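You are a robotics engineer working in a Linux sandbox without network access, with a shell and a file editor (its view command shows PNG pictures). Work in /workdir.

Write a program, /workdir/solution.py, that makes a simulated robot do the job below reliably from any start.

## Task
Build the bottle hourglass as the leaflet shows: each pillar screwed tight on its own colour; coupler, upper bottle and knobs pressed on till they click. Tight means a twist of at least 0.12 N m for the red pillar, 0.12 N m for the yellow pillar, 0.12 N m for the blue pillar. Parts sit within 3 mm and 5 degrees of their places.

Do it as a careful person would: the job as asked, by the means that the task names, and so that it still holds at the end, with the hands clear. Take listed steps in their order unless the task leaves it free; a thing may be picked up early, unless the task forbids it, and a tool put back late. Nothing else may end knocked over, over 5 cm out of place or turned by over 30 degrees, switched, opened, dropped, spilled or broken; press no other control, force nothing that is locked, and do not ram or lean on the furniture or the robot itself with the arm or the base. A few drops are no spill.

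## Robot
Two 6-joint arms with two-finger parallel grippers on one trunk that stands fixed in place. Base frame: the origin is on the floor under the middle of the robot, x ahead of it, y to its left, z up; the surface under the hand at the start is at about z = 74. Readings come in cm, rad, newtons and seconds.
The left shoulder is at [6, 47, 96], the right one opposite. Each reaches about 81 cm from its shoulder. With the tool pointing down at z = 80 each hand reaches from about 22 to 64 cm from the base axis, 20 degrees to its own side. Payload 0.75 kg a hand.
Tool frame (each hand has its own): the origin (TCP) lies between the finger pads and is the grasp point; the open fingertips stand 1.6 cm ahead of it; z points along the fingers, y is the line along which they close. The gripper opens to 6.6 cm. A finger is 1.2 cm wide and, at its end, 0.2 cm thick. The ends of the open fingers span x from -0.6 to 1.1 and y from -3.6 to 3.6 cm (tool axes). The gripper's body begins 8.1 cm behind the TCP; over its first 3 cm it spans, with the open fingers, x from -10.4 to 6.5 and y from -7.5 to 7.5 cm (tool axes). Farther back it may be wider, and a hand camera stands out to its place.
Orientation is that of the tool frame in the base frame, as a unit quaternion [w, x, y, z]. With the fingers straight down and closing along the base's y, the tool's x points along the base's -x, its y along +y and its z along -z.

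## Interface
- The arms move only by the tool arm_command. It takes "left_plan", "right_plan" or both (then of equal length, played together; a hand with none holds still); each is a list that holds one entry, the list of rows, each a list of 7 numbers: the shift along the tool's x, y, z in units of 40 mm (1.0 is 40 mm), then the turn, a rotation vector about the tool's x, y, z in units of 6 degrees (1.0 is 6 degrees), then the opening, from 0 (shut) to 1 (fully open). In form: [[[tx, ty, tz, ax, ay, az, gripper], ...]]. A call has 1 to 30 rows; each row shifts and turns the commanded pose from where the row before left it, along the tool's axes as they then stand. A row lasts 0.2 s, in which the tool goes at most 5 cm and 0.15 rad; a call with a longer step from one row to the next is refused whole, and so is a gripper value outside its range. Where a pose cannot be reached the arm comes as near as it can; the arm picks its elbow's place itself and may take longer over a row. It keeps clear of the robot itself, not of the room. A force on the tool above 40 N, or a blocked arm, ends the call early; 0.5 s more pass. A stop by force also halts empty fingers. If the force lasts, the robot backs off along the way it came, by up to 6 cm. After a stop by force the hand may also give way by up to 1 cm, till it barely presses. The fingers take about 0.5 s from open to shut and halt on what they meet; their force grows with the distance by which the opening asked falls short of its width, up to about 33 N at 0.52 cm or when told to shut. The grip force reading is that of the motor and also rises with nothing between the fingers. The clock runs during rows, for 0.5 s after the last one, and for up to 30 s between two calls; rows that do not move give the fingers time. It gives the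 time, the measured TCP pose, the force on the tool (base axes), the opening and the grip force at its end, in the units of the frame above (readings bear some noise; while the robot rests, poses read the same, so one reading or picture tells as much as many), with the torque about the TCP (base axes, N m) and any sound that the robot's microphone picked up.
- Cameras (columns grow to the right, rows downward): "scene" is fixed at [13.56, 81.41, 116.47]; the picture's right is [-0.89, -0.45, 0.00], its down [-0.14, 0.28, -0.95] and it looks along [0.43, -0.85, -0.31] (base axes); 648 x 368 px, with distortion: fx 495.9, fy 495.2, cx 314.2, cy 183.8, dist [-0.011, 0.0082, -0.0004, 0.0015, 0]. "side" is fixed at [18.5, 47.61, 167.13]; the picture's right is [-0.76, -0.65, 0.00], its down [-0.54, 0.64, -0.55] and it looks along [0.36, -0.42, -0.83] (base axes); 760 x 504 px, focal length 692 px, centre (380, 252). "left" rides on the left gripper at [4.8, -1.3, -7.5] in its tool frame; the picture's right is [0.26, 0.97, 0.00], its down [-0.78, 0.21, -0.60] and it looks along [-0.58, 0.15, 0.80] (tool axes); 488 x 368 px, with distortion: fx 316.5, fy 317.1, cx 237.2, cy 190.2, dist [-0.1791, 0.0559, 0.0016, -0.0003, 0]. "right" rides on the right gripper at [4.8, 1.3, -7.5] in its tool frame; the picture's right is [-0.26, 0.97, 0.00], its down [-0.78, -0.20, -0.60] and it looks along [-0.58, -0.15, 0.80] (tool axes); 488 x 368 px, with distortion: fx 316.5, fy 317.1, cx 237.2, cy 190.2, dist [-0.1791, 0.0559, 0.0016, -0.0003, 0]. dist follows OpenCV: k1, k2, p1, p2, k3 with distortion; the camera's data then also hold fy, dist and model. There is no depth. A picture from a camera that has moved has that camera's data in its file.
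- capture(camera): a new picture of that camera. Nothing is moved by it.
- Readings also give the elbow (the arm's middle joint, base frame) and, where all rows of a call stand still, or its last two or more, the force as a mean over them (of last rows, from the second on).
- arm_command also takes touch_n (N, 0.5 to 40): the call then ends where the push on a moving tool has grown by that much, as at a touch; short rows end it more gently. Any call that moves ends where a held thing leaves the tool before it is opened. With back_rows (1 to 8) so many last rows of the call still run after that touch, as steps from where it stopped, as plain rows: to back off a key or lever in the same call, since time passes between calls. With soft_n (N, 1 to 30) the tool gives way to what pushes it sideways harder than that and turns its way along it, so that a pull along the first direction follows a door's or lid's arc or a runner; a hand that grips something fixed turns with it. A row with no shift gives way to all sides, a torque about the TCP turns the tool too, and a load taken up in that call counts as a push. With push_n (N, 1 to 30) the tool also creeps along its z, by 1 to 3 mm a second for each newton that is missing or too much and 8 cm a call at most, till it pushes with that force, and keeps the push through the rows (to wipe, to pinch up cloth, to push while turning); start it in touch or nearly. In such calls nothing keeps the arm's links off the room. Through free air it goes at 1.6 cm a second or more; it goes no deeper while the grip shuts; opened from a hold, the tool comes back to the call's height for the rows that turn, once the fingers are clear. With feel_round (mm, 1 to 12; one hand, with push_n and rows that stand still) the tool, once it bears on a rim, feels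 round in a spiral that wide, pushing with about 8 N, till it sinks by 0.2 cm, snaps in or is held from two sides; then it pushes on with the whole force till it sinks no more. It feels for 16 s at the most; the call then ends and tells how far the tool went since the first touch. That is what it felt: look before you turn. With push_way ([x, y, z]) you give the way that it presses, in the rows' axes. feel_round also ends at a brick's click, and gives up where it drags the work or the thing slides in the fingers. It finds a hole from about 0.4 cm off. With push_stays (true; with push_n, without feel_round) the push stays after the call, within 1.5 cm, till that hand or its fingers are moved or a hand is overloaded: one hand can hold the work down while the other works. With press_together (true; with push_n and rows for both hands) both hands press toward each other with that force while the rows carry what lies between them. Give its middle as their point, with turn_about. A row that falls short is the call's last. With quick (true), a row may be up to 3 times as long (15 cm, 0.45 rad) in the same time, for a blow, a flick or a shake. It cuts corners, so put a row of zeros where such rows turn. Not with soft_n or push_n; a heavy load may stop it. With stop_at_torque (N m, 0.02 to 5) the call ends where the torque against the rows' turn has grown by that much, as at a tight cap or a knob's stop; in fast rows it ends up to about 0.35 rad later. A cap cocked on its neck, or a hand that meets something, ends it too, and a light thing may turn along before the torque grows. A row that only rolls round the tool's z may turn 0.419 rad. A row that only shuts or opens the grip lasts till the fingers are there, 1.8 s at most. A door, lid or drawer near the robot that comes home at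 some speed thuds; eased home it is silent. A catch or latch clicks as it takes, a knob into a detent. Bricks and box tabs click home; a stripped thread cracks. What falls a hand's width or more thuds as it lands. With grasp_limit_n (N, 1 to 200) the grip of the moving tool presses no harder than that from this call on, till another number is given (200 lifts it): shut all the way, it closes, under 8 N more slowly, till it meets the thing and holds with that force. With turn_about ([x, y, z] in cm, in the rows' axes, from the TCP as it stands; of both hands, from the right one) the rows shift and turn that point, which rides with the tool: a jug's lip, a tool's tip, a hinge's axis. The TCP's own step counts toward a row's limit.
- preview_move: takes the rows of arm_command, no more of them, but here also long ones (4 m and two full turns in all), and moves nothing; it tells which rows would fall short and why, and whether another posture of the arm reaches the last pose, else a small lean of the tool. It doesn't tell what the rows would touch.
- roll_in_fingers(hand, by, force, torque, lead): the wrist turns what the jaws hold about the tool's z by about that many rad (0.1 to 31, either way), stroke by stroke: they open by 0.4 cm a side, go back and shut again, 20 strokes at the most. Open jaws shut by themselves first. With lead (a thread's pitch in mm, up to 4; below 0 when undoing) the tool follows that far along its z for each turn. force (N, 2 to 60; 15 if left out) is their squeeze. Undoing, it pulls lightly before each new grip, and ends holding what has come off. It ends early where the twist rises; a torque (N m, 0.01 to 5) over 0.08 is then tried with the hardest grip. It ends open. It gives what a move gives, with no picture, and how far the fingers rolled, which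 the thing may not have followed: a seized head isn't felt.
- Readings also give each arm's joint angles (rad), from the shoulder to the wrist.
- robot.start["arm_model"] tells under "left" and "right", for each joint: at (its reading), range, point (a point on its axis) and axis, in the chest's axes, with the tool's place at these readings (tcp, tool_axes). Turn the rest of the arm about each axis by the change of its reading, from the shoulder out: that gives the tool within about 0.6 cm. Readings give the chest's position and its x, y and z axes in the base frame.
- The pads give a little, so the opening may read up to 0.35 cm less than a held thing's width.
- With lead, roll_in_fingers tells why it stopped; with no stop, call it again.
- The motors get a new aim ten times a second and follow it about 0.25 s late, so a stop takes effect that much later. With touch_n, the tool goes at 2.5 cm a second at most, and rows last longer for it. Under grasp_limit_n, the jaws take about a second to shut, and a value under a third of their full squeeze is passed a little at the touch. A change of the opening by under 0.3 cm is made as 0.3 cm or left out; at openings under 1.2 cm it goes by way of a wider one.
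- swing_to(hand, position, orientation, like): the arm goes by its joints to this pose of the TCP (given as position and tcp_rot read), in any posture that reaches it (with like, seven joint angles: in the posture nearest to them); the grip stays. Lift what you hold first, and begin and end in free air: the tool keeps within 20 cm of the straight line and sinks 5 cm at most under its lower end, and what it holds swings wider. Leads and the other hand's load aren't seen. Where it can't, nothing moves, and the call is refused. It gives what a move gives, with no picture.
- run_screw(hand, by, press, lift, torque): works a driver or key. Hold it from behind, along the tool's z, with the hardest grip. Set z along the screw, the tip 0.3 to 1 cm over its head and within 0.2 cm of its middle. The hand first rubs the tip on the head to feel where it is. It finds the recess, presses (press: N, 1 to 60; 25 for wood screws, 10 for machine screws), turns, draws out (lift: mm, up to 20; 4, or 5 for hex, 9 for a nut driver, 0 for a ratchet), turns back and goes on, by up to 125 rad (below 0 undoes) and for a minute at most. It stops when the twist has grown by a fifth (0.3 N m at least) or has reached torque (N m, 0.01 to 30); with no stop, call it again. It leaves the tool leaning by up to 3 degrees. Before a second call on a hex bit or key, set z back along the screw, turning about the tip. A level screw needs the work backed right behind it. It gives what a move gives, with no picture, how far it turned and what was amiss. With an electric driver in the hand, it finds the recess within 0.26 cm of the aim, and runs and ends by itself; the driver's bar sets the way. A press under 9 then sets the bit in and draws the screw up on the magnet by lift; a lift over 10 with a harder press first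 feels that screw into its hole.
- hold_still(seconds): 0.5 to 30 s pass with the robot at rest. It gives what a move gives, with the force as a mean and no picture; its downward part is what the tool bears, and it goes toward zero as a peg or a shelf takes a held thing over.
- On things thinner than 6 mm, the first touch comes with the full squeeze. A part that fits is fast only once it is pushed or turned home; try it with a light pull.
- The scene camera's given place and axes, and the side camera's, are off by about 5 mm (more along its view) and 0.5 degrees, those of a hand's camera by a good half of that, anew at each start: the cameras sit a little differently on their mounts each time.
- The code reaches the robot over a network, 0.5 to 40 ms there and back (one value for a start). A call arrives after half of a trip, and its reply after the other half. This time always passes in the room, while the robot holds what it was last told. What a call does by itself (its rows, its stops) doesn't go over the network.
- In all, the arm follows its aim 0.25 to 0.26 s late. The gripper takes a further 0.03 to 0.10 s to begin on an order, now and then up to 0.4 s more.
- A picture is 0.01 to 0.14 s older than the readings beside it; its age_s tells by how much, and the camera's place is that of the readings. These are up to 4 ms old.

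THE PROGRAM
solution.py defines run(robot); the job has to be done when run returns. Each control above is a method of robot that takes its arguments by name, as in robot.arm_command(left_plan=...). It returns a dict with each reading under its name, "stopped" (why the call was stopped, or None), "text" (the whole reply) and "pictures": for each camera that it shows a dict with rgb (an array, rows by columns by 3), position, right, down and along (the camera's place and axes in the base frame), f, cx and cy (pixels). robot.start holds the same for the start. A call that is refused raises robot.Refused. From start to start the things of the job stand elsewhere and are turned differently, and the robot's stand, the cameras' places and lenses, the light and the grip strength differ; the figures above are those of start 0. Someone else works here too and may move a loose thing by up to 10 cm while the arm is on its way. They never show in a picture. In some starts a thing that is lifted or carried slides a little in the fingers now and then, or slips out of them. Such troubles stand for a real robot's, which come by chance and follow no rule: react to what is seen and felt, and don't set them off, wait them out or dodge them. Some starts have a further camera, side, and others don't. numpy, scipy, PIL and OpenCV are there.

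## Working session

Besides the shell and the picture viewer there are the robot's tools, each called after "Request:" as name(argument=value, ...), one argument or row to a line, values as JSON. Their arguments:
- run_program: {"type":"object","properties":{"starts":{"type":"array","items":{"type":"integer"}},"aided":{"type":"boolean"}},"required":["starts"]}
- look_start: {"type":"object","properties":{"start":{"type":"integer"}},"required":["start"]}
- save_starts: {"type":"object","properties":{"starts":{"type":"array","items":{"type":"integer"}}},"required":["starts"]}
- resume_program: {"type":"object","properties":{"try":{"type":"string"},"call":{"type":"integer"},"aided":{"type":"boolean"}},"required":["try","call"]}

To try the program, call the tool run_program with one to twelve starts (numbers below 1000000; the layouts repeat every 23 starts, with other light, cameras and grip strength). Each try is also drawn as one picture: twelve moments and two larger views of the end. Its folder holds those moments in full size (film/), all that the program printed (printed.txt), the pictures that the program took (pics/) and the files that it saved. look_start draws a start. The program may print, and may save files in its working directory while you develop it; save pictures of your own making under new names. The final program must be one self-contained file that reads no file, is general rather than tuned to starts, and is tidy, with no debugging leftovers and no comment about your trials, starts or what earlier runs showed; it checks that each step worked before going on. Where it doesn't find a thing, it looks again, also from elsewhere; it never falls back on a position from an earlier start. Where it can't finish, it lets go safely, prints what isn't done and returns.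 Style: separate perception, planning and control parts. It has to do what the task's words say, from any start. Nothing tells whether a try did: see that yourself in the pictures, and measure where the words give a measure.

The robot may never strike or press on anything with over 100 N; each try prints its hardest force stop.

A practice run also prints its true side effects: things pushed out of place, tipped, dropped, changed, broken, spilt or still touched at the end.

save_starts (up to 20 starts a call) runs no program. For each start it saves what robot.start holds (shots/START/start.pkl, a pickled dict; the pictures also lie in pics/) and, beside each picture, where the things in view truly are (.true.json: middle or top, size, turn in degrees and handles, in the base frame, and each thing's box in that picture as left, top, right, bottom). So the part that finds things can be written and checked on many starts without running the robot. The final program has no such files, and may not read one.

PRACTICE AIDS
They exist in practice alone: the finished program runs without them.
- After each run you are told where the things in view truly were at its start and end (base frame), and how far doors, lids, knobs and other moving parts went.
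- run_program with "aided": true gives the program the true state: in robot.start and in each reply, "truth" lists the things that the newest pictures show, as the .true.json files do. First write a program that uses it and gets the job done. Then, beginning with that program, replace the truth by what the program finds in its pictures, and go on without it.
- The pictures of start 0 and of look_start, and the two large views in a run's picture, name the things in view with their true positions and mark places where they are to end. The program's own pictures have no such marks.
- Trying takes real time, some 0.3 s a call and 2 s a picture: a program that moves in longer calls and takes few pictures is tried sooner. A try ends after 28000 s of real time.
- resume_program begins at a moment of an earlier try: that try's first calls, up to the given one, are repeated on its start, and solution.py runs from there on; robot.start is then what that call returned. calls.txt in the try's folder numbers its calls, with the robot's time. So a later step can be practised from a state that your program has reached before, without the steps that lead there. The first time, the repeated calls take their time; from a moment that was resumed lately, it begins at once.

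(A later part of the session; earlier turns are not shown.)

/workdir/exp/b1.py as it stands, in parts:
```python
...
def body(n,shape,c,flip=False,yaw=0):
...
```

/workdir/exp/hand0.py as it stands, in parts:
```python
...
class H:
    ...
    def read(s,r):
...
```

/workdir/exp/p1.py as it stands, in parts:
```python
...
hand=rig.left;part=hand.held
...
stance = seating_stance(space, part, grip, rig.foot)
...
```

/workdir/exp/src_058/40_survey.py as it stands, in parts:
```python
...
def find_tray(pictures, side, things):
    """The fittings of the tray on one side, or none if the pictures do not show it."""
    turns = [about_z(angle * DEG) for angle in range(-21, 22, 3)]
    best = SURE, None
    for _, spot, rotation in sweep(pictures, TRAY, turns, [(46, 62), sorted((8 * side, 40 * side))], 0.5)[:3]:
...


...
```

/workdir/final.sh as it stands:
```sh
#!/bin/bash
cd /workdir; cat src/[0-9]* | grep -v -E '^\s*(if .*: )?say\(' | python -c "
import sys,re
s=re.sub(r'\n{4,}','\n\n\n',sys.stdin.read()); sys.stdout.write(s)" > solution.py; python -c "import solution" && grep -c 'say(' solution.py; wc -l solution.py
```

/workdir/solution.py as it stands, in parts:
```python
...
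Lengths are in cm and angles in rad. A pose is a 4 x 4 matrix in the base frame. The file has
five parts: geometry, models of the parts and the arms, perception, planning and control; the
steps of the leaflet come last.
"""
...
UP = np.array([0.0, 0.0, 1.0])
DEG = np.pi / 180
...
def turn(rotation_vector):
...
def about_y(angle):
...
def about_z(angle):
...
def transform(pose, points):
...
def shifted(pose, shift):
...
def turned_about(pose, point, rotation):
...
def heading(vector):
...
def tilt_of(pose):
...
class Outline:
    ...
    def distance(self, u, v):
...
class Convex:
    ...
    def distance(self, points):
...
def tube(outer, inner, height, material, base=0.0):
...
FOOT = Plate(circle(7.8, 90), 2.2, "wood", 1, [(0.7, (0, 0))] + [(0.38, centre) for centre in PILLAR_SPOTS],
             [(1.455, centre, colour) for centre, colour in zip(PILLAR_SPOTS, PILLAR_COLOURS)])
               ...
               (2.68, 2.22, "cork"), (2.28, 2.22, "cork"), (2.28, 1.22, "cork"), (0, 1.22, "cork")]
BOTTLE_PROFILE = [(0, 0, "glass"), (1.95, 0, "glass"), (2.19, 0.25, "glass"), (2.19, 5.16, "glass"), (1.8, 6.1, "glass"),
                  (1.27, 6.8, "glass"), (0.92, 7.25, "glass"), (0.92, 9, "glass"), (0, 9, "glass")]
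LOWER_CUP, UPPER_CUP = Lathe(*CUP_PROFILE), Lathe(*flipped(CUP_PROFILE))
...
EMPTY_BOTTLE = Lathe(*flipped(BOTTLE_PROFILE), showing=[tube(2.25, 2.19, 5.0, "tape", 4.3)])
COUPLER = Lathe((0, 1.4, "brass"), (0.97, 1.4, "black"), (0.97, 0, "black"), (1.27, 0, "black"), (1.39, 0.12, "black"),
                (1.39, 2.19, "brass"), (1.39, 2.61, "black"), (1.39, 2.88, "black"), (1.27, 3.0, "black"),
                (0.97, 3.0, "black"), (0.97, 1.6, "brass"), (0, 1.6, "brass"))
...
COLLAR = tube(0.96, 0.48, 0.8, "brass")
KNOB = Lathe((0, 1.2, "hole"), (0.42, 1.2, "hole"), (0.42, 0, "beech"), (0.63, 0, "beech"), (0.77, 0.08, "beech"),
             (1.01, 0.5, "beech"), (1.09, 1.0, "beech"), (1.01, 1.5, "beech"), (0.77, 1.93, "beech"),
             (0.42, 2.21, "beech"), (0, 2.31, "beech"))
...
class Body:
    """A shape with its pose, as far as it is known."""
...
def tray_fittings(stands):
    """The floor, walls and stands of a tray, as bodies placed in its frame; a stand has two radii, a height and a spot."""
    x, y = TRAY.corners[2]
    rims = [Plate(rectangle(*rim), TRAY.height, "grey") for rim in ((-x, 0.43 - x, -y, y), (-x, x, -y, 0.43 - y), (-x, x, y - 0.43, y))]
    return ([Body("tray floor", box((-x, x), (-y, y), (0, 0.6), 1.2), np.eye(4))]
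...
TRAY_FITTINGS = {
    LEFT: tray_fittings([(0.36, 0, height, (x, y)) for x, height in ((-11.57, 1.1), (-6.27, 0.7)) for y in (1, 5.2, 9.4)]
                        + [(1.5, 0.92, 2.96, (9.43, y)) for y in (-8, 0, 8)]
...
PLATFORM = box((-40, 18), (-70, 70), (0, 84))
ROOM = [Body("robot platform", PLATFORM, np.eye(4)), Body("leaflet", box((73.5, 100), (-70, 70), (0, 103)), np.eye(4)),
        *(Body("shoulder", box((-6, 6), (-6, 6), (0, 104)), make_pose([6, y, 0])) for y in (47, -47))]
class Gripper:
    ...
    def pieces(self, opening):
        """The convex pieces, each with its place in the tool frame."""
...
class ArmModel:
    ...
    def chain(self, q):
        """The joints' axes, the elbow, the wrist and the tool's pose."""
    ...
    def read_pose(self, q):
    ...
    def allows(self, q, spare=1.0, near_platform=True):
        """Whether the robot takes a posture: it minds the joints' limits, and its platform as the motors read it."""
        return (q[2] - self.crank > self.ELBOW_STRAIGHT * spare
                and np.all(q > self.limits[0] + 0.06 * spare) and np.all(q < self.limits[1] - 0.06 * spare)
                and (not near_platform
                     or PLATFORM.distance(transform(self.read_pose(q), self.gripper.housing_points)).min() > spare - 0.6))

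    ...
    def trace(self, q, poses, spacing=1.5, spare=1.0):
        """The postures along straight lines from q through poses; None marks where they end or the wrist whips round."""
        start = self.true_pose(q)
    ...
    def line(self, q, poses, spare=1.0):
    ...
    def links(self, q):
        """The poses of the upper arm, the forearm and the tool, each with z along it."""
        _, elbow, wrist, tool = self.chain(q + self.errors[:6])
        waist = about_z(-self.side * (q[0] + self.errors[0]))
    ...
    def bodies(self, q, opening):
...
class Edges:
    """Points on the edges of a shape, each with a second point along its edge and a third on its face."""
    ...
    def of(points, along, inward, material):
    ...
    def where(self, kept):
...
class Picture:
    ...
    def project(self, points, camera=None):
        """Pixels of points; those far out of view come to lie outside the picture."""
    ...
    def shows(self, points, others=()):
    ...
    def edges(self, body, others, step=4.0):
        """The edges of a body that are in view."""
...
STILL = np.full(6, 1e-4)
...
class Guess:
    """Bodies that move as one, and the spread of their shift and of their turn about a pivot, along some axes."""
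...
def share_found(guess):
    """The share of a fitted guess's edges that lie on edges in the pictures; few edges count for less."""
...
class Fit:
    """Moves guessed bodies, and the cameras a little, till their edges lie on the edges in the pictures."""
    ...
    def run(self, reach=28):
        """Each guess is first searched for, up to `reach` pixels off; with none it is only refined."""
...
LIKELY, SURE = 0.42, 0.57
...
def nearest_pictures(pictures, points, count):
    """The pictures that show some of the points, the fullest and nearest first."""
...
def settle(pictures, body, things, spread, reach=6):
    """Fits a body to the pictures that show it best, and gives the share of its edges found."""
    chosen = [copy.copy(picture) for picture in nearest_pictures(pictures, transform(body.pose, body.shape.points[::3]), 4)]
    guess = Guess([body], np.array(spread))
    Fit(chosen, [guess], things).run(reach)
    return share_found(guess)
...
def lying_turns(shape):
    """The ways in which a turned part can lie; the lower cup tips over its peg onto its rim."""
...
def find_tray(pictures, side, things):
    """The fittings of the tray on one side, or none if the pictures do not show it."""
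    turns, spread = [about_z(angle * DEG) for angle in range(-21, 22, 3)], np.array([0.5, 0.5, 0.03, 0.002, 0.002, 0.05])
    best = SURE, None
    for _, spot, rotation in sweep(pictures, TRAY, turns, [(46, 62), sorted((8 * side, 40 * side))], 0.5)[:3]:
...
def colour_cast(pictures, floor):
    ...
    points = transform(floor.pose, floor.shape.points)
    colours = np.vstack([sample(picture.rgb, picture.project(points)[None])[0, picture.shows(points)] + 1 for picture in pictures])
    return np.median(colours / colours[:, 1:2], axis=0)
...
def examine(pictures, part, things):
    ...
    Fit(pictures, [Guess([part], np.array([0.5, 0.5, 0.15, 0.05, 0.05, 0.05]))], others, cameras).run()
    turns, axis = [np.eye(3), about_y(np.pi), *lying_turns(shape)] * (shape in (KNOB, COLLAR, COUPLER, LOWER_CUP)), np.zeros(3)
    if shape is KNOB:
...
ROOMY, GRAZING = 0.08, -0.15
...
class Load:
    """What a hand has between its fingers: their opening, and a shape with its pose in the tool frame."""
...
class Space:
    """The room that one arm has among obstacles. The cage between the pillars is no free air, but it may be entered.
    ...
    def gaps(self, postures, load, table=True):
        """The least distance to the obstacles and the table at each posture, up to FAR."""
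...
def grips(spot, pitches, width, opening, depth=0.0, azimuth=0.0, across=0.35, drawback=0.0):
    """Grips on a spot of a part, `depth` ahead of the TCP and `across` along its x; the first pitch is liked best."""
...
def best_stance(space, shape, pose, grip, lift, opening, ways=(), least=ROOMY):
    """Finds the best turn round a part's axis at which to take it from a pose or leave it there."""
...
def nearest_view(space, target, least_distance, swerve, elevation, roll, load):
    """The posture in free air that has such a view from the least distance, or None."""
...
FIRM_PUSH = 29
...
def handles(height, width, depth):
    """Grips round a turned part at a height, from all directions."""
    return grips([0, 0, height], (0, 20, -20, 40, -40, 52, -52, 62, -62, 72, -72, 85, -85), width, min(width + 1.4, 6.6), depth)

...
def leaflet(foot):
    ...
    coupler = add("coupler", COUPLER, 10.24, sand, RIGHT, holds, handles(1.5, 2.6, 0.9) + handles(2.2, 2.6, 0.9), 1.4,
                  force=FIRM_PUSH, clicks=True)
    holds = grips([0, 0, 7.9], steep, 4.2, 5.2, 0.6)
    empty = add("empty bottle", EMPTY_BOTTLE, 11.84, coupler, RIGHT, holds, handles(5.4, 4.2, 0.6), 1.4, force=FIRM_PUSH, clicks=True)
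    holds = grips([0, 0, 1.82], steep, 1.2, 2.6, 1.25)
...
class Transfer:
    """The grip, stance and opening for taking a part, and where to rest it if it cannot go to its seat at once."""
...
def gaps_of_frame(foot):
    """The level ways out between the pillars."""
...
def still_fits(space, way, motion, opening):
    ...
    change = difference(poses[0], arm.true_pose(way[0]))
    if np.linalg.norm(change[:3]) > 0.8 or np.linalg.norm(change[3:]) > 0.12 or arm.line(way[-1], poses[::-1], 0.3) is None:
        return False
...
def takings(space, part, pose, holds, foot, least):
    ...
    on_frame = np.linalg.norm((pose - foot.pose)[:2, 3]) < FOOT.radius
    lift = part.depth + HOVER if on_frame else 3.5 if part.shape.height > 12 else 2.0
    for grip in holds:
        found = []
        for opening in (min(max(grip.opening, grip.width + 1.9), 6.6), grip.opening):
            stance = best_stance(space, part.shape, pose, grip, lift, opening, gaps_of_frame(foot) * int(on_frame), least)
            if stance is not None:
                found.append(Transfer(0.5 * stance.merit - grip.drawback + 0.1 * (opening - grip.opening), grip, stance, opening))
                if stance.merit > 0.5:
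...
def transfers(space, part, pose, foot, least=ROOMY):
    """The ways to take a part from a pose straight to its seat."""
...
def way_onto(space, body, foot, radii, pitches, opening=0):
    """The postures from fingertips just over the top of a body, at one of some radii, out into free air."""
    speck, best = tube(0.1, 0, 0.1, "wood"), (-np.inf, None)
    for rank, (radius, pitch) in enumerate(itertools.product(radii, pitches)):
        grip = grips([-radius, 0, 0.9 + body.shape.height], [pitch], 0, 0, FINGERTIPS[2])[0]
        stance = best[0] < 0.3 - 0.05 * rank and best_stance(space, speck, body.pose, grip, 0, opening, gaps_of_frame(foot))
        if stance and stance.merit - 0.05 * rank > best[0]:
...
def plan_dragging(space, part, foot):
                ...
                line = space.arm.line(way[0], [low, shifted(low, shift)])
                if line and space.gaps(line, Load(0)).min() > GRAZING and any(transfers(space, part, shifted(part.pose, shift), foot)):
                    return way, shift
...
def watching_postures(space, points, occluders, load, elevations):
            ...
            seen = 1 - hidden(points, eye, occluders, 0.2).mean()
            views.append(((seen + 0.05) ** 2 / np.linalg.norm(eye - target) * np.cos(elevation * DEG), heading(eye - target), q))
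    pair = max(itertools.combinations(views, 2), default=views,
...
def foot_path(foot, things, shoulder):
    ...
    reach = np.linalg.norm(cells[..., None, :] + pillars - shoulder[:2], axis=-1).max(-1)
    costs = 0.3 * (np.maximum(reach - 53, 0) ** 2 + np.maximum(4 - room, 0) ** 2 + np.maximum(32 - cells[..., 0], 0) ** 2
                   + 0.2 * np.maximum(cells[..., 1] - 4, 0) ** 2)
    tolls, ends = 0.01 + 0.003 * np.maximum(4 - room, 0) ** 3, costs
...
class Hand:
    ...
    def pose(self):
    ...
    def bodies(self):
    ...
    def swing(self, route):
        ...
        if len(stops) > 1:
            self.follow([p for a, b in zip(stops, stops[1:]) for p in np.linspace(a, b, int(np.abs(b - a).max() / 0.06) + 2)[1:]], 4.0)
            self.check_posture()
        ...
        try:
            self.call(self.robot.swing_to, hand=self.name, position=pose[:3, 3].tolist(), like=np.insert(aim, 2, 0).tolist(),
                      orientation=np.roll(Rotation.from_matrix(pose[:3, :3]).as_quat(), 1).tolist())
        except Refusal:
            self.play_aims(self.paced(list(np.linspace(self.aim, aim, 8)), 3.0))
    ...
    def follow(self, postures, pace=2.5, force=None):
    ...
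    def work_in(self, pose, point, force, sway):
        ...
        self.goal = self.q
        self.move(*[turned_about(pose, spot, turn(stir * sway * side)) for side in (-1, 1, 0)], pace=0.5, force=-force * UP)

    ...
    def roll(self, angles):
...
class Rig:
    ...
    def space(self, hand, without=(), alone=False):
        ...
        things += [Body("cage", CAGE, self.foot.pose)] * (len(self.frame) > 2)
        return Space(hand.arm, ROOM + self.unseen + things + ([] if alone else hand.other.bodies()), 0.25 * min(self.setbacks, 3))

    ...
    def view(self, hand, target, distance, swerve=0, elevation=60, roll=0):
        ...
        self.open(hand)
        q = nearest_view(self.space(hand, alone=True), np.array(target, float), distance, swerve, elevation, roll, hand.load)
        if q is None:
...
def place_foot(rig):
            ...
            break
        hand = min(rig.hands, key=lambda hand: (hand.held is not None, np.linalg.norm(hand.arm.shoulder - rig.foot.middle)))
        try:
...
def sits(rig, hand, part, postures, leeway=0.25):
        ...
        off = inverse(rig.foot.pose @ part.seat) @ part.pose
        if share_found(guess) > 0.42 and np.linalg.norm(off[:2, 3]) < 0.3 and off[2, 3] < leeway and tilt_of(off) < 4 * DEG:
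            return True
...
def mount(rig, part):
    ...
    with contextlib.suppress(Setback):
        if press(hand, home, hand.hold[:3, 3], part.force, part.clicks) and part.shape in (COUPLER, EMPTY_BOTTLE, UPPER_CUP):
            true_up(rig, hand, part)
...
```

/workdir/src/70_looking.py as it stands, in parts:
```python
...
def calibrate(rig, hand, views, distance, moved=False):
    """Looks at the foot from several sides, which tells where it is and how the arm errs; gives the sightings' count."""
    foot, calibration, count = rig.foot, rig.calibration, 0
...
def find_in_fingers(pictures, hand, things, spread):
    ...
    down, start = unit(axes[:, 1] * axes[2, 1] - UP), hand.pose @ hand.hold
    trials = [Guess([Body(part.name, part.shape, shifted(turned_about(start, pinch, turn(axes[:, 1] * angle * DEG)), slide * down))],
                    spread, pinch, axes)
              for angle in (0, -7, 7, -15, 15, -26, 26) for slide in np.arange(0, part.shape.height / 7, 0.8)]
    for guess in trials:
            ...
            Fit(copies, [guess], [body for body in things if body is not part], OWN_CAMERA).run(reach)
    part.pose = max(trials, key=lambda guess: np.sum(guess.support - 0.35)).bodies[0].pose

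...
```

```bash
cd /workdir; cat src/30* src/35*; tail -3 src/25*|cat -A|cut -c1-60; head -3 src/25* | cat -A | cut -c1-60
```

```text
# ======================================================================================
# Perception
# ======================================================================================

@dataclass
class Edges:
    """Points on the edges of a shape, each with a second point along its edge and a third on its face."""

    points: np.ndarray
    ahead: np.ndarray
    inside: np.ndarray
    materials: np.ndarray

    @staticmethod
    def of(points, along, inward, material):
        return Edges(points, points + 0.02 * unit(along), points + 0.02 * unit(inward), np.full(len(points), material))

    @staticmethod
    def joined(pieces):
        return Edges(*[np.concatenate(column) for column in zip(*[vars(p).values() for p in pieces])])

    def where(self, kept):
        return Edges(*[column[kept] for column in vars(self).values()])

    def moved(self, pose):
        return Edges(transform(pose, self.points), transform(pose, self.ahead), transform(pose, self.inside), self.materials)


def lathe_edges(shape, eye, spacing):
    """The rims, paint borders and side contours of a turned shape, as seen from an eye in its frame."""
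    corners, pieces = shape.profile, []
    steps = np.roll(corners, -1, axis=0) - corners
    normals = unit(steps[:, ::-1] * [1, -1])
    for k, (radius, height) in enumerate(corners):
        material, before = shape.materials[k], shape.materials[k - 1]
        if radius > 0:
            outward = at_height(circle(1, int(2 * np.pi * radius / spacing) + 6), 0)
            points, along = outward * radius + height * UP, np.cross(UP, outward)
            seen = [np.sum((eye - points) * (outward * r + z * UP), axis=1) > 0 for r, z in normals[[k - 1, k]]]
            bend = normals[k - 1] @ steps[k] / np.linalg.norm(steps[k])
            marked = seen[0] & seen[1] & (material != before or normals[k - 1] @ normals[k] < 0.7)
            faces = (before, -steps[k - 1]), (material, steps[k])
            for side, (face, (r, z)) in enumerate(faces):
                kept = seen[side] & ~seen[1 - side] & (bend < 0) | marked & (side == (before in DULL))
                pieces.append(Edges.of(points, along, outward * r + z * UP, face).where(kept))
        if normals[k, 0] > 0.2:
            count = int(np.linalg.norm(steps[k]) / spacing) + 1
            r, z = (corners[k] + np.outer((np.arange(count) + 0.5) / count, steps[k])).T
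            cosine = (r - normals[k, 1] / normals[k, 0] * (eye[2] - z)) / max(np.hypot(*eye[:2]), 1e-6)
            for way in (1, -1):
                angles = heading(eye) + way * np.arccos(np.clip(cosine, -1, 1))
                outward = np.c_[np.cos(angles), np.sin(angles), 0 * angles]
                pieces.append(Edges.of(outward * r[:, None] + np.outer(z, UP), outward * steps[k, 0] + steps[k, 1] * UP,
                                       -outward * normals[k, 0] - normals[k, 1] * UP, material).where(abs(cosine) < 0.97))
    return Edges.joined(pieces)


def plate_edges(shape, eye, spacing):
    """The outline of a plate and the holes and paint spots on the face that an eye in its frame sees."""
    near, far = (shape.height, 0) if eye[2] > shape.height / 2 else (0, shape.height)
    rim = along_polyline(np.vstack([shape.corners, shape.corners[:1]]), 1.5 * spacing)
    middles, along = (rim[1:] + rim[:-1]) / 2, at_height(np.diff(rim, axis=0), 0)
    inward = np.cross(UP, along)
    facing = np.sum((eye - at_height(middles, far)) * inward, axis=1) < 0
    pieces = [Edges.of(at_height(middles, near), along, inward, shape.material),
              Edges.of(at_height(middles, far), along, 0 * along + (near - far) * UP, shape.material).where(facing)]
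    for radius, centre, material in [(*hole, "hole") for hole in shape.holes] + shape.spots:
        outward = at_height(circle(1, int(2 * np.pi * radius / spacing) + 6), 0)
        pieces.append(Edges.of(outward * radius + [*centre, near], np.cross(UP, outward), -outward, material))
    return Edges.joined(pieces)


def hidden(points, eyes, bodies, margin):
    """Which points are hidden from their eyes, found by stepping along the lines of sight."""
    rays = eyes - points
    lengths = np.linalg.norm(rays, axis=1)
    rays, covered = rays / lengths[:, None], np.zeros(len(points), bool)
    for body in bodies:
        into = inverse(body.pose)
        starts, ways = transform(into, points), rays @ into[:3, :3].T + 1e-9
        bounds = np.array([body.shape.points.min(0) - 0.3, body.shape.points.max(0) + 0.3])
        crossings = np.sort((bounds[:, None] - starts) / ways, axis=0)
        first, last = np.maximum(crossings[0].max(1), 0.2), np.minimum(crossings[1].min(1), lengths - 2)
        rows = np.flatnonzero((first < last) & ~covered)
        if len(rows):
            travel = np.linspace(first[rows], last[rows], 8 + 2 * int((last - first)[rows].max()))
            distances = body.shape.distance(starts[rows] + travel[..., None] * ways[rows])
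            covered[rows] = np.any(distances < np.minimum(margin, 0.25 * travel - 0.1), axis=0)
    return covered


def colour_likeness(rgb, material):
    """How like a material each pixel's colour is, from 0 to 255."""
    pale, deep, scatter = COLOURS[material]
    red, green, blue = cv2.split(np.log(rgb + 8))
    u, v, (du, dv) = red - green - pale[0], blue - green - pale[1], np.subtract(deep, pale).tolist()
    share = np.clip((u * du + v * dv) / (du * du + dv * dv), 0, 1)
    misfit = ((u - share * du) ** 2 + (v - share * dv) ** 2) / scatter ** 2
    if material in DARKNESS:
        misfit += (np.maximum(green - np.percentile(green[::8, ::8], 75) + DARKNESS[material], 0) / 0.25) ** 2
    if material in SHINY:
        misfit *= np.clip((235 - rgb[..., 1]) / 30, 0, 1)
    return (255 * np.exp(-misfit / 2)).astype(np.uint8)


class Picture:
    """A picture with its camera, and the pieces of the robot that may be in the way."""

    def __init__(self, data, arm, q, robot_bodies):
        self.arm, self.q, self.given, self.robot_bodies = arm, q, camera_pose(data), robot_bodies
        self.camera, self.maps = arm.true_camera(q, self.given), {}
        self.focal = np.array([data["f"], data.get("fy", data["f"])])
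        self.centre = np.array([data["cx"], data["cy"]])
        self.distortion = np.array(data.get("dist", np.zeros(5)), float)
        self.size = np.array(data["rgb"].shape[1::-1])
        self.rgb = cv2.GaussianBlur(data["rgb"].astype(np.float32), (0, 0), 0.7)
        dx, dy = [cv2.Sobel(self.rgb, cv2.CV_32F, *order, scale=1 / 8) for order in ((1, 0), (0, 1))]
        self.slopes = np.dstack([(dx * dx).sum(2), 2 * (dx * dy).sum(2), (dy * dy).sum(2)])

    def project(self, points, camera=None):
        """Pixels of points; those far out of view come to lie outside the picture."""
        seen = transform(inverse(self.camera if camera is None else camera), points)
        flat = np.clip(seen[..., :2] / np.maximum(seen[..., 2:], 0.01), -1.4, 1.4)
        k1, k2, p1, p2, k3 = self.distortion
        x, y = flat[..., 0], flat[..., 1]
        r = x * x + y * y
        skew = np.stack([2 * p1 * x * y + p2 * (r + 2 * x * x), p1 * (r + 2 * y * y) + 2 * p2 * x * y], axis=-1)
        return (flat * (1 + r * (k1 + r * (k2 + r * k3)))[..., None] + skew) * self.focal + self.centre

    def on_level(self, pixels, height):
        """The points at a height that are seen at these pixels."""
        matrix = np.array([[self.focal[0], 0, self.centre[0]], [0, self.focal[1], self.centre[1]], [0, 0, 1]])
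        flat = cv2.undistortPoints(np.asarray(pixels, float).reshape(-1, 1, 2), matrix, self.distortion)[:, 0]
        rays = at_height(flat, 1) @ self.camera[:3, :3].T
        return self.camera[:3, 3] + rays * (height - self.camera[2, 3]) / np.minimum(rays[:, 2:], -0.01)

    def within(self, pixels, border=3):
        return np.all((pixels > border) & (pixels < self.size - border), axis=-1)

    def shows(self, points, others=()):
        shown = self.within(self.project(points))
        shown[shown] = ~hidden(points[shown], self.camera[:3, 3], [*self.robot_bodies, *others], 0.15)
        return shown

    def outline(self, body, step):
        """The edges that a body turns to the camera, about `step` pixels apart."""
        eye = transform(inverse(body.pose), self.camera[:3, 3])
        spacing = step * np.linalg.norm(self.camera[:3, 3] - body.middle) / self.focal[0]
        edges = Edges.joined([(lathe_edges if isinstance(look, Lathe) else plate_edges)(look, eye, spacing)
                              for look in body.shape.looks]).moved(body.pose)
        return edges.where(~hidden(edges.points, self.camera[:3, 3], opaque([body]), -0.07))

    def edges(self, body, others, step=4.0):
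        """The edges of a body that are in view."""
        edges = self.outline(body, step)
        return edges.where(self.shows(edges.points, opaque([other for other in others if other is not body])))

    def trace(self, edges):
        """The pixels of edges, and their normals in the picture, pointing off their faces."""
        pixels = self.project(edges.points)
        normals = unit(self.project(edges.ahead) - pixels)[:, ::-1] * [1, -1]
        return pixels, normals * np.where(np.sum(normals * (self.project(edges.inside) - pixels), axis=1) > 0, -1, 1)[:, None]

    def fits(self, edges, normals, spots):
        """How well each edge, with its normal, suits the picture at each of a row of pixels."""
        slopes, (x, y) = sample(self.slopes, spots), normals.T[..., None].astype(np.float32)
        across = slopes[..., 0] * (1.7 * x * x - 0.7) + slopes[..., 1] * (1.7 * x * y) + slopes[..., 2] * (1.7 * y * y - 0.7)
        strength = np.sqrt(np.maximum(across, 0))
        return strength / (strength + 5) * self.likeness(edges.materials, spots - 1.5 * normals[:, None])

    def vote(self, edges, reach):
        """The shift in pixels, up to `reach`, at which the edges fit the picture best."""
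        pixels, normals = self.trace(edges)
        ticks = np.arange(-int(reach), int(reach) + 1) * 1.0
        shifts = np.stack(np.meshgrid(ticks, ticks), axis=-1).reshape(-1, 2)
        scores = self.fits(edges, normals, pixels[:, None] + shifts).mean(0)
        return shifts[np.argmax(scores * (1 - 0.15 * np.sum(shifts ** 2, axis=1) / max(reach, 1) ** 2))]

    def likeness(self, materials, spots):
        """How well the colours at some pixels suit the materials, one material for each row of them."""
        found = np.ones(spots.shape[:2], np.float32)
        for material in set(materials) & set(COLOURS):
            found[materials == material] = 0.2 + 0.8 / 255 * sample(self.map(material), spots[materials == material])
        return found

    def map(self, material):
        if material not in self.maps:
            self.maps[material] = colour_likeness(self.rgb / self.arm.cast, material)
        return self.maps[material]

    def free_view(self):
        """A mask of the pixels that the camera's own fingers leave free."""
        if "free" not in self.maps:
            mask = self.maps["free"] = np.pad(np.ones(self.size[::-1] - 8, np.uint8), 4)
            for body in self.robot_bodies:
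                points = transform(body.pose, body.shape.points)
                if body.name == "finger" and np.linalg.norm(body.pose[:3, 3] - self.camera[:3, 3]) < 12:
                    cv2.fillConvexPoly(mask, cv2.convexHull(self.project(points).astype(np.int32)), 0)
        return self.maps["free"]

    def match(self, edges, reach, shift=(0, 0)):
        """For each edge, the offset along its normal to the step in colour that suits it best, and a weight.

        A step counts by how much it stands out from the shading beside it.
        """
        pixels, normals = self.trace(edges)
        ticks = np.arange(-np.ceil(reach) - 3, np.ceil(reach) + 3.1, 0.5)
        spots = (pixels + shift)[:, None] + ticks[:, None] * normals[:, None]
        colours = sum(sample(self.rgb, spots + side * normals[:, None, ::-1] * [1, -1], cv2.INTER_CUBIC)
                      for side in (-1, 0, 1)) / 3
        slopes = np.linalg.norm(colours[:, 2:] - colours[:, :-2], axis=2)
        before, slope, after, ticks = slopes[:, 4:-6], slopes[:, 5:-5], slopes[:, 6:-4], ticks[6:-6]
        step = np.maximum(slope - np.minimum(slopes[:, :-10], slopes[:, 10:]) - 1, 0)
        weights = ((slope >= before) & (slope > after)) * step / (step + 4)
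        weights *= self.likeness(edges.materials, spots[:, 6:-6] - 1.5 * normals[:, None])
        best = np.arange(len(pixels)), np.argmax(weights * np.exp(-0.7 * (ticks / reach) ** 2), axis=1)
        finer = 0.25 * (before - after)[best] / np.minimum((before - 2 * slope + after)[best], -1e-6)
        return ticks[best[1]] + np.clip(finer, -0.3, 0.3) + normals @ shift, weights[best]


def sample(image, spots, interpolation=cv2.INTER_LINEAR):
    return cv2.remap(image, spots.astype(np.float32), None, interpolation, borderMode=cv2.BORDER_REPLICATE)


def opaque(bodies):
    return [Body(body.name, look, body.pose) for body in bodies for look in body.shape.looks if not look.clear]


STILL = np.full(6, 1e-4)


@dataclass
class Guess:
    """Bodies that move as one, and the spread of their shift and of their turn about a pivot, along some axes."""

    bodies: list
    spread: np.ndarray
    pivot: np.ndarray = None
    axes: np.ndarray = field(default_factory=lambda: np.eye(3))
    support: np.ndarray = None

    def prior(self):
        """The inverse of its covariance. A turned part is kept from spinning, which no picture would show."""
        scale, first = np.kron(np.eye(2), self.axes) / self.spread, self.bodies[0]
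        spin = np.r_[np.zeros(3), first.pose[:3, 2]] * 1000 * isinstance(first.shape, Lathe)
        return scale @ scale.T + np.outer(spin, spin)


def share_found(guess):
    """The share of a fitted guess's edges that lie on edges in the pictures; few edges count for less."""
    return guess.support.sum() / (len(guess.support) + 4)


class Fit:
    """Moves guessed bodies, and the cameras a little, till their edges lie on the edges in the pictures."""

    CAMERA_SPREAD = np.array([0.12] * 3 + [0.2 * DEG] * 3)
    BANDS = (3.5, 3.0, 2.5, 2.0, 2.0)
    EDGE_NOISE = 0.5

    def __init__(self, pictures, guesses, others=(), camera_spread=CAMERA_SPREAD):
        self.pictures, self.guesses = pictures, guesses
        self.others = list({*others, *[body for guess in guesses for body in guess.bodies]})
        self.pivots = [guess.bodies[0].middle if guess.pivot is None else guess.pivot for guess in guesses]
        self.pivots += [picture.camera[:3, 3] for picture in pictures]
        cameras = np.broadcast_to(camera_spread, (len(pictures), 6))
        self.prior = block_diag(*[guess.prior() for guess in guesses], np.diag(cameras.ravel() ** -2))
        self.changes = np.zeros((len(self.pivots), 6))
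        self.leeway = [np.linalg.norm(guess.spread[:3]) + 0.2 for guess in guesses]

    def run(self, reach=28):
        """Each guess is first searched for, up to `reach` pixels off; with none it is only refined."""
        for stage, band in list(enumerate(self.BANDS))[0 if reach else 3:]:
            pairs = []
            for (i, guess), (k, picture) in itertools.product(enumerate(self.guesses), enumerate(self.pictures)):
                edges = Edges.joined([picture.edges(body, self.others) for body in guess.bodies
                                      if not isinstance(body.shape, Convex)])
                if len(edges.points) < 8:
                    continue
                scale = picture.focal[0] / np.linalg.norm(edges.points.mean(0) - picture.camera[:3, 3])
                shift = np.zeros(2) if stage else picture.vote(edges, min(1.3 * self.leeway[i] * scale + 2, reach))
                pixels, normals = picture.trace(edges)
                offsets, weights = picture.match(edges, band, shift)
                pairs.append([i, k, edges.points, normals, np.sum(pixels * normals, axis=1) + offsets, weights])
            for softness in (band / 2 if stage else 8, band / 2, band / 3):
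                misses = self.improve(pairs, softness)
        for i, guess in enumerate(self.guesses):
            fits = [np.minimum(pair[5] / 0.5, 1) / (1 + miss ** 4) for pair, miss in zip(pairs, misses) if pair[0] == i]
            guess.support = np.concatenate(fits + [np.zeros(0)])
        return self

    def improve(self, pairs, softness):
        """One Gauss-Newton step; it gives each edge's miss in pixels."""
        normal, gradient, misses = self.prior.copy(), self.prior @ self.changes.ravel(), []
        for i, k, points, normals, targets, weights in pairs:
            picture, j = self.pictures[k], len(self.guesses) + k
            offsets = np.sum(picture.project(points + 0.01 * np.eye(4, 3)[:, None]) * normals, axis=2)
            slopes, miss = (offsets[:3] - offsets[3]).T / 0.01, offsets[3] - targets
            jacobian = np.zeros((len(points), *self.changes.shape))
            jacobian[:, i] = np.c_[slopes, np.cross(points - self.pivots[i], slopes)]
            jacobian[:, j] = -np.c_[slopes, np.cross(points - self.pivots[j], slopes)]
            jacobian = jacobian.reshape(len(points), -1)
            weighted = jacobian.T * weights / (1 + (miss / softness) ** 2) ** 2 / self.EDGE_NOISE ** 2
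            normal, gradient = normal + weighted @ jacobian, gradient + weighted @ miss
            misses.append(miss)
        self.covariance = np.linalg.inv(normal)
        steps = -(self.covariance @ gradient).reshape(-1, 6)
        motions = [make_pose(pivot) @ small_pose(step) @ make_pose(-pivot) for pivot, step in zip(self.pivots, steps)]
        for guess, motion in zip(self.guesses, motions):
            for body in guess.bodies:
                body.pose = motion @ body.pose
        for picture, motion in zip(self.pictures, motions[len(self.guesses):]):
            picture.camera = motion @ picture.camera
        for pair in pairs:
            pair[2] = transform(motions[pair[0]], pair[2])
        self.changes, self.pivots = self.changes + steps, self.pivots + steps[:, :3]
        return misses


def paint_spots(picture, colour, height):
    """The middles of patches as large as a ring on the foot that stand out by a paint, the plainest first.

    A patch counts once for each of a row of levels at which it is cut out, whatever the light.
    """
    weights, levels = {"red": ((1.0, -1.7, 0.7), np.arange(0.05, 1.2, 0.04)),
                       "yellow": ((0.3, 1.2, -0.5), np.arange(4.0, 6.2, 0.06)),
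                       "blue": ((-1.0, 0.0, 1.0), np.arange(-0.3, 1.0, 0.06))}[colour]
    paint, patches = np.log(picture.rgb + 8) @ np.float32(weights), []
    for mask in (paint > value for value in levels):
        for contour in cv2.findContours(mask.astype(np.uint8), cv2.RETR_LIST, cv2.CHAIN_APPROX_NONE)[0]:
            if 25 < len(contour) < 600 and cv2.contourArea(contour, oriented=True) < 0:
                outline = picture.on_level(contour, height)[:, :2].astype(np.float32)
                middle, radius = cv2.minEnclosingCircle(outline)
                if 1.0 < radius < 2.1 and cv2.contourArea(outline) > 1.3 * radius ** 2:
                    patches.append([*middle, TABLE])
    patches, spots = np.reshape(patches, (-1, 3)), []
    while len(patches) and len(spots) < 5:
        together = np.linalg.norm(patches[:, None] - patches, axis=2) < 0.8
        fullest = together[together.sum(1).argmax()]
        spots.append(np.median(patches[fullest], axis=0))
        patches = patches[~fullest]
    return spots


def find_foot(picture, parts):
    """The pose of the foot, which bears some parts, as this picture shows it by any two of its rings; or None."""
    spots = [paint_spots(picture, colour, TABLE + FOOT.height) for colour in PILLAR_COLOURS]
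    best, camera = (0.62, None, picture.camera), picture.camera
    for i, j in ((0, 1), (1, 2), (2, 0)):
        side = PILLAR_SPOTS[j] - PILLAR_SPOTS[i]
        for a, b in itertools.product(spots[i], spots[j]):
            if abs(np.linalg.norm(b - a) / np.linalg.norm(side) - 1) < 0.15 and best[0] < 0.8:
                rotation = about_z(heading(b - a) - heading(side))
                pose = make_pose((a + b) / 2 - rotation[:, :2] @ (PILLAR_SPOTS[i] + side / 2), rotation)
                guess = Guess([Body("foot", FOOT, pose)] + [Body(part.name, part.shape, pose @ part.seat) for part in parts], STILL)
                picture.camera = camera
                for _ in range(2):
                    Fit([picture], [guess], (), Calibration.LOOSE).run(reach=3)
                if len(guess.support) > 80 and guess.support.mean() > best[0]:
                    best = guess.support.mean(), pose, picture.camera
    picture.camera = best[2]
    return best[1]


class Calibration:
    """Learns the errors of both arms, and the foot's place, from where the cameras see the foot.

    The foot gets a new place whenever it may have moved.
    """

    LOOSE = np.array([3.0] * 3 + [4 * DEG] * 3)
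    NOISE = np.array([0.04] * 3 + [0.08 * DEG] * 3)

    def __init__(self, arms):
        self.arms, self.sightings, self.places, self.surprises = arms, [], [], []

    @property
    def foot_pose(self):
        return make_pose([*self.places[-1][:2], TABLE], about_z(self.places[-1][2]))

    def new_place(self, pose):
        self.places.append(np.array([*pose[:2, 3], heading(pose[:, 0])]))

    def knows(self, arm):
        """Whether an arm has had the sightings to tell a moved foot from its own errors."""
        return sum(sighting[0] is arm for sighting in self.sightings) >= 3

    def agrees(self):
        """Whether all sightings but one at most are of a foot that has stood still."""
        return len(self.places) == 1 and np.sum(np.array(self.surprises) > 12) < 2

    def add(self, picture, frame, others):
        """Takes in a picture whose camera has been fitted to the frame, the bodies fixed on the foot."""
        guess = Guess(frame, STILL)
        fit = Fit([picture], [guess], others, self.LOOSE).run(reach=0)
        if guess.support.sum() < 60 or guess.support.mean() < 0.5:
            return False
        arm, q, given = picture.arm, picture.q, picture.given
        camera = arm.true_camera(q, given)
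        slopes = np.zeros((6, len(self.arms), len(arm.errors)))
        slopes[:, self.arms.index(arm)] = np.transpose([
            difference(arm.true_camera(q, given, arm.errors + 1e-4 * change), camera) / 1e-4
            for change in np.eye(len(arm.errors))])
        weight = np.linalg.inv(fit.covariance[6:, 6:] + np.diag(self.NOISE ** 2))
        self.sightings.append((arm, q, given, inverse(frame[0].pose) @ picture.camera,
                               slopes.reshape(6, -1), weight, len(self.places) - 1))
        for _ in range(4):
            self.improve()
        return True

    def improve(self):
        """One Gauss-Newton step over all sightings, in which those that disagree count little."""
        errors = np.concatenate([arm.errors for arm in self.arms])
        prior = np.tile(ArmModel.ERROR_SPREAD, len(self.arms)) ** -2
        normal = np.diag(np.r_[prior, np.full(3 * len(self.places), 0.01)])
        gradient, self.surprises = np.r_[prior * errors, np.zeros(3 * len(self.places))], []
        for arm, q, given, seen, slopes, weight, place in self.sightings:
            x, y, yaw = self.places[place]
            measured = make_pose([x, y, TABLE], about_z(yaw)) @ seen
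            miss = difference(arm.true_camera(q, given), measured)
            moves = np.zeros((6, len(self.places), 3))
            moves[:, place] = np.c_[np.eye(6, 2), np.r_[np.cross(UP, measured[:3, 3] - [x, y, 0]), UP]]
            jacobian = np.c_[slopes, -moves.reshape(6, -1)]
            self.surprises.append(np.sqrt(miss @ weight @ miss))
            weighted = jacobian.T @ weight / max(1.0, self.surprises[-1] / 4)
            normal, gradient = normal + weighted @ jacobian, gradient + weighted @ miss
        step = -np.linalg.solve(normal, gradient)
        for arm, values in zip(self.arms, np.split(errors + step[:len(errors)], len(self.arms))):
            arm.errors = values
        self.places = list(self.places + step[len(errors):].reshape(-1, 3))
    u, _, vt = np.linalg.svd(np.c_[picture["right"], picture
    return make_pose(picture["position"], u @ vt)$
$
$
class ArmModel:$
    """Kinematics of one arm, as its motors read it and as i
```

```bash
cd /workdir; cp solution.py /tmp/before.py; python - <<'E'
exec(open('/workdir/tools/ed.py').read())
def wrap(f,head,tail,indent):
    sub(f,head+' '+tail,head+'\n'+' '*indent+tail)
sub('20','''(2.19, 5.16, "glass"), (1.8, 6.1, "glass"),
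                  (1.27, 6.8, "glass"), (0.92, 7.25, "glass"), (0.92, 9, "glass"), (0, 9, "glass")]''','''(2.19, 5.16, "glass"),
                  (1.8, 6.1, "glass"), (1.27, 6.8, "glass"), (0.92, 7.25, "glass"), (0.92, 9, "glass"), (0, 9, "glass")]''')
sub('20','The floor, walls and stands of a tray, as bodies placed in its frame; a stand has two radii, a height and a spot.','The floor, walls and stands of a tray, placed in its frame; a stand has two radii, a height and a spot.')
wrap('20','TRAY.height, "grey")','for rim in',12)
wrap('20','[(0.36, 0, height, (x, y))','for x, height',25)
sub('25','''        return (q[2] - self.crank > self.ELBOW_STRAIGHT * spare
                and np.all(q > self.limits[0] + 0.06 * spare) and np.all(q < self.limits[1] - 0.06 * spare)
                and (not near_platform
                     or PLATFORM.distance(transform(self.read_pose(q), self.gripper.housing_points)).min() > spare - 0.6))''','''        housing = self.gripper.housing_points
        return (q[2] - self.crank > self.ELBOW_STRAIGHT * spare
                and np.all(q > self.limits[0] + 0.06 * spare) and np.all(q < self.limits[1] - 0.06 * spare)
                and (not near_platform or PLATFORM.distance(transform(self.read_pose(q), housing)).min() > spare - 0.6))''')
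sub('25','The postures along straight lines from q through poses; None marks where they end or the wrist whips round.','The postures along lines from q through poses; None marks where they end or the wrist whips round.')
sub('25','_, elbow, wrist, tool = self.chain(q + self.errors[:6])','_, elbow, _, tool = self.chain(q + self.errors[:6])')
sub('30','Edges(transform(pose, self.points), transform(pose, self.ahead), transform(pose, self.inside), self.materials)','Edges(*[transform(pose, points) for points in (self.points, self.ahead, self.inside)], self.materials)')
sub('30','''                pieces.append(Edges.of(outward * r[:, None] + np.outer(z, UP), outward * steps[k, 0] + steps[k, 1] * UP,
                                       -outward * normals[k, 0] - normals[k, 1] * UP, material).where(abs(cosine) < 0.97))''','''                contour = Edges.of(outward * r[:, None] + np.outer(z, UP), outward * steps[k, 0] + steps[k, 1] * UP,
                                   -outward * normals[k, 0] - normals[k, 1] * UP, material)
                pieces.append(contour.where(abs(cosine) < 0.97))''')
sub('30','''        return pixels, normals * np.where(np.sum(normals * (self.project(edges.inside) - pixels), axis=1) > 0, -1, 1)[:, None]''','''        inward = np.sum(normals * (self.project(edges.inside) - pixels), axis=1) > 0
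        return pixels, normals * np.where(inward, -1, 1)[:, None]''')
sub('30','''across = slopes[..., 0] * (1.7 * x * x - 0.7) + slopes[..., 1] * (1.7 * x * y) + slopes[..., 2] * (1.7 * y * y - 0.7)''','''across = (slopes[..., 0] * (1.7 * x * x - 0.7) + slopes[..., 1] * (1.7 * x * y)
                  + slopes[..., 2] * (1.7 * y * y - 0.7))''')
sub('35','''                guess = Guess([Body("foot", FOOT, pose)] + [Body(part.name, part.shape, pose @ part.seat) for part in parts], STILL)''','''                mounted = [Body(part.name, part.shape, pose @ part.seat) for part in parts]
                guess = Guess([Body("foot", FOOT, pose), *mounted], STILL)''')
sub('40','''    chosen = [copy.copy(picture) for picture in nearest_pictures(pictures, transform(body.pose, body.shape.points[::3]), 4)]
    guess = Guess([body], np.array(spread))
    Fit(chosen, [guess], things).run(reach)''','''    chosen = nearest_pictures(pictures, transform(body.pose, body.shape.points[::3]), 4)
    guess = Guess([body], np.array(spread))
    Fit([copy.copy(picture) for picture in chosen], [guess], things).run(reach)''')
sub('40','''    turns, spread = [about_z(angle * DEG) for angle in range(-21, 22, 3)], np.array([0.5, 0.5, 0.03, 0.002, 0.002, 0.05])
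    best = SURE, None''','''    turns = [about_z(angle * DEG) for angle in range(-21, 22, 3)]
    spread, best = np.array([0.5, 0.5, 0.03, 0.002, 0.002, 0.05]), (SURE, None)''')
wrap('40','picture.shows(points)] + 1','for picture in pictures])',25)
sub('40','''    turns, axis = [np.eye(3), about_y(np.pi), *lying_turns(shape)] * (shape in (KNOB, COLLAR, COUPLER, LOWER_CUP)), np.zeros(3)''','''    turns = [np.eye(3), about_y(np.pi), *lying_turns(shape)] * (shape in (KNOB, COLLAR, COUPLER, LOWER_CUP))
    axis = np.zeros(3)''')
sub('55','''    return grips([0, 0, height], (0, 20, -20, 40, -40, 52, -52, 62, -62, 72, -72, 85, -85), width, min(width + 1.4, 6.6), depth)''','''    pitches = (0, 20, -20, 40, -40, 52, -52, 62, -62, 72, -72, 85, -85)
    return grips([0, 0, height], pitches, width, min(width + 1.4, 6.6), depth)''')
wrap('55','handles(5.4, 4.2, 0.6), 1.4,','force=FIRM_PUSH',16)
sub('55','''    if np.linalg.norm(change[:3]) > 0.8 or np.linalg.norm(change[3:]) > 0.12 or arm.line(way[-1], poses[::-1], 0.3) is None:''','''    far = np.linalg.norm(change[:3]) > 0.8 or np.linalg.norm(change[3:]) > 0.12
    if far or arm.line(way[-1], poses[::-1], 0.3) is None:''')
sub('55','''            stance = best_stance(space, part.shape, pose, grip, lift, opening, gaps_of_frame(foot) * int(on_frame), least)
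            if stance is not None:
                found.append(Transfer(0.5 * stance.merit - grip.drawback + 0.1 * (opening - grip.opening), grip, stance, opening))''','''            stance = best_stance(space, part.shape, pose, grip, lift, opening, ways, least)
            if stance is not None:
                merit = 0.5 * stance.merit - grip.drawback + 0.1 * (opening - grip.opening)
                found.append(Transfer(merit, grip, stance, opening))''')
sub('55','''else 3.5 if part.shape.height > 12 else 2.0
''','''else 3.5 if part.shape.height > 12 else 2.0
    ways = gaps_of_frame(foot) if on_frame else ()
''')
sub('55','''    speck, best = tube(0.1, 0, 0.1, "wood"), (-np.inf, None)''','''    speck, ways, best = tube(0.1, 0, 0.1, "wood"), gaps_of_frame(foot), (-np.inf, None)''')
sub('55','best_stance(space, speck, body.pose, grip, 0, opening, gaps_of_frame(foot))','best_stance(space, speck, body.pose, grip, 0, opening, ways)')
sub('55','''                if line and space.gaps(line, Load(0)).min() > GRAZING and any(transfers(space, part, shifted(part.pose, shift), foot)):''','''                if (line and space.gaps(line, Load(0)).min() > GRAZING
                        and any(transfers(space, part, shifted(part.pose, shift), foot))):''')
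sub('55','''            views.append(((seen + 0.05) ** 2 / np.linalg.norm(eye - target) * np.cos(elevation * DEG), heading(eye - target), q))''','''            worth = (seen + 0.05) ** 2 / np.linalg.norm(eye - target) * np.cos(elevation * DEG)
            views.append((worth, heading(eye - target), q))''')
sub('55','''np.maximum(4 - room, 0) ** 2 + np.maximum(32 - cells[..., 0], 0) ** 2
                   + 0.2''','''np.maximum(4 - room, 0) ** 2
                   + np.maximum(32 - cells[..., 0], 0) ** 2 + 0.2''')
wrap('60','self.follow([p for a, b in zip(stops, stops[1:])','for p in',25)
sub('60','''position=pose[:3, 3].tolist(), like=np.insert(aim, 2, 0).tolist(),
                      orientation=np.roll(Rotation.from_matrix(pose[:3, :3]).as_quat(), 1).tolist())''','''position=pose[:3, 3].tolist(),
                      orientation=np.roll(Rotation.from_matrix(pose[:3, :3]).as_quat(), 1).tolist(),
                      like=np.insert(aim, 2, 0).tolist())''')
sub('60','''        self.move(*[turned_about(pose, spot, turn(stir * sway * side)) for side in (-1, 1, 0)], pace=0.5, force=-force * UP)''','''        poses = [turned_about(pose, spot, turn(stir * sway * side)) for side in (-1, 1, 0)]
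        self.move(*poses, pace=0.5, force=-force * UP)''')
sub('65','''        return Space(hand.arm, ROOM + self.unseen + things + ([] if alone else hand.other.bodies()), 0.25 * min(self.setbacks, 3))''','''        things += [] if alone else hand.other.bodies()
        return Space(hand.arm, ROOM + self.unseen + things, 0.25 * min(self.setbacks, 3))''')
sub('65','''        q = nearest_view(self.space(hand, alone=True), np.array(target, float), distance, swerve, elevation, roll, hand.load)''','''        space = self.space(hand, alone=True)
        q = nearest_view(space, np.array(target, float), distance, swerve, elevation, roll, hand.load)''')
sub('70','''Looks at the foot from several sides, which tells where it is and how the arm errs; gives the sightings' count.''','''Looks at the foot from several sides, which tells where it is and how the arm errs; counts the sightings.''')
sub('70','''    trials = [Guess([Body(part.name, part.shape, shifted(turned_about(start, pinch, turn(axes[:, 1] * angle * DEG)), slide * down))],
                    spread, pinch, axes)
              for angle in (0, -7, 7, -15, 15, -26, 26) for slide in np.arange(0, part.shape.height / 7, 0.8)]''','''    poses = [shifted(turned_about(start, pinch, turn(axes[:, 1] * angle * DEG)), slide * down)
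             for angle in (0, -7, 7, -15, 15, -26, 26) for slide in np.arange(0, part.shape.height / 7, 0.8)]
    trials = [Guess([Body(part.name, part.shape, pose)], spread, pinch, axes) for pose in poses]''')
wrap('75','hand = min(rig.hands,','key=lambda',19)
sub('75','''        if share_found(guess) > 0.42 and np.linalg.norm(off[:2, 3]) < 0.3 and off[2, 3] < leeway and tilt_of(off) < 4 * DEG:''','''        in_place = np.linalg.norm(off[:2, 3]) < 0.3 and off[2, 3] < leeway and tilt_of(off) < 4 * DEG
        if in_place and share_found(guess) > LIKELY:''')
sub('75','''        if press(hand, home, hand.hold[:3, 3], part.force, part.clicks) and part.shape in (COUPLER, EMPTY_BOTTLE, UPPER_CUP):''','''        is_home = press(hand, home, hand.hold[:3, 3], part.force, part.clicks)
        if is_home and part.shape in (COUPLER, EMPTY_BOTTLE, UPPER_CUP):''')
sub('00','''five parts: geometry, models of the parts and the arms, perception, planning and control; the
steps of the leaflet come last.''','''five parts: geometry, models of the parts and the arms, perception, planning and control. The
ways of looking, which move the arms, and the steps of the leaflet come last.''')
s=open('src/70_looking.py').read().lstrip('\n')
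bar='# '+'='*86+'\n'
open('src/70_looking.py','w').write('\n\n'+bar+'# Looking: taking the cameras to where the perception needs them\n'+bar+'\n'+s)
E
./final.sh; python tools/lint.py; grep -n -B4 -A3 '^class ArmModel' solution.py | cut -c1-80
```

```text
0
2669 solution.py
unused var sweep score
unused var sweep score
unused var sweep score
undefined set()
blank after Gripper
blank before ArmModel
blank before Edges
blank before Setback
341-        pieces = self.pieces(opening)
342-        padding = [np.full(len(shape.points), 0.2 * (shape in self.housing))
343-        return np.vstack([shape.points + place for shape, place in pieces]),
344-
345:class ArmModel:
346-    """Kinematics of one arm, as its motors read it and as it truly stands.
347-
348-    The true hand differs from the reading by an offset in each joint and a 
```

```bash
cd /workdir; sed -i '1i\\' src/25_arm.py; ./final.sh; python tools/lint.py; python exp/q5.py | head -3; cp solution.py exp/final_v1.py
```

```text
0
2670 solution.py
unused var sweep score
unused var sweep score
unused var sweep score
undefined set()
blank before Edges
blank before Setback
[67.53 32.34 75.69] [66.71 31.54 75.8 ] 84.40626727051263 -135.71617176258704 [('stand', array([64.4, 32.6, 76.1]))]
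0.08 4.101637363433838 (np.float64(0.13328589096612192), np.float64(0.27457178193224385), array([ 0.4 ,  0.02, -0.92]), 4.0, (array([31.85, 19.  , 74.99]), np.float64(84.40626727051263)))
-0.15 4.795578241348267 (np.float64(0.13328589096612192), np.float64(0.27457178193224385), array([ 0.4 ,  0.02, -0.92]), 4.0, (array([31.85, 19.  , 74.99]), np.float64(84.40626727051263)))
```

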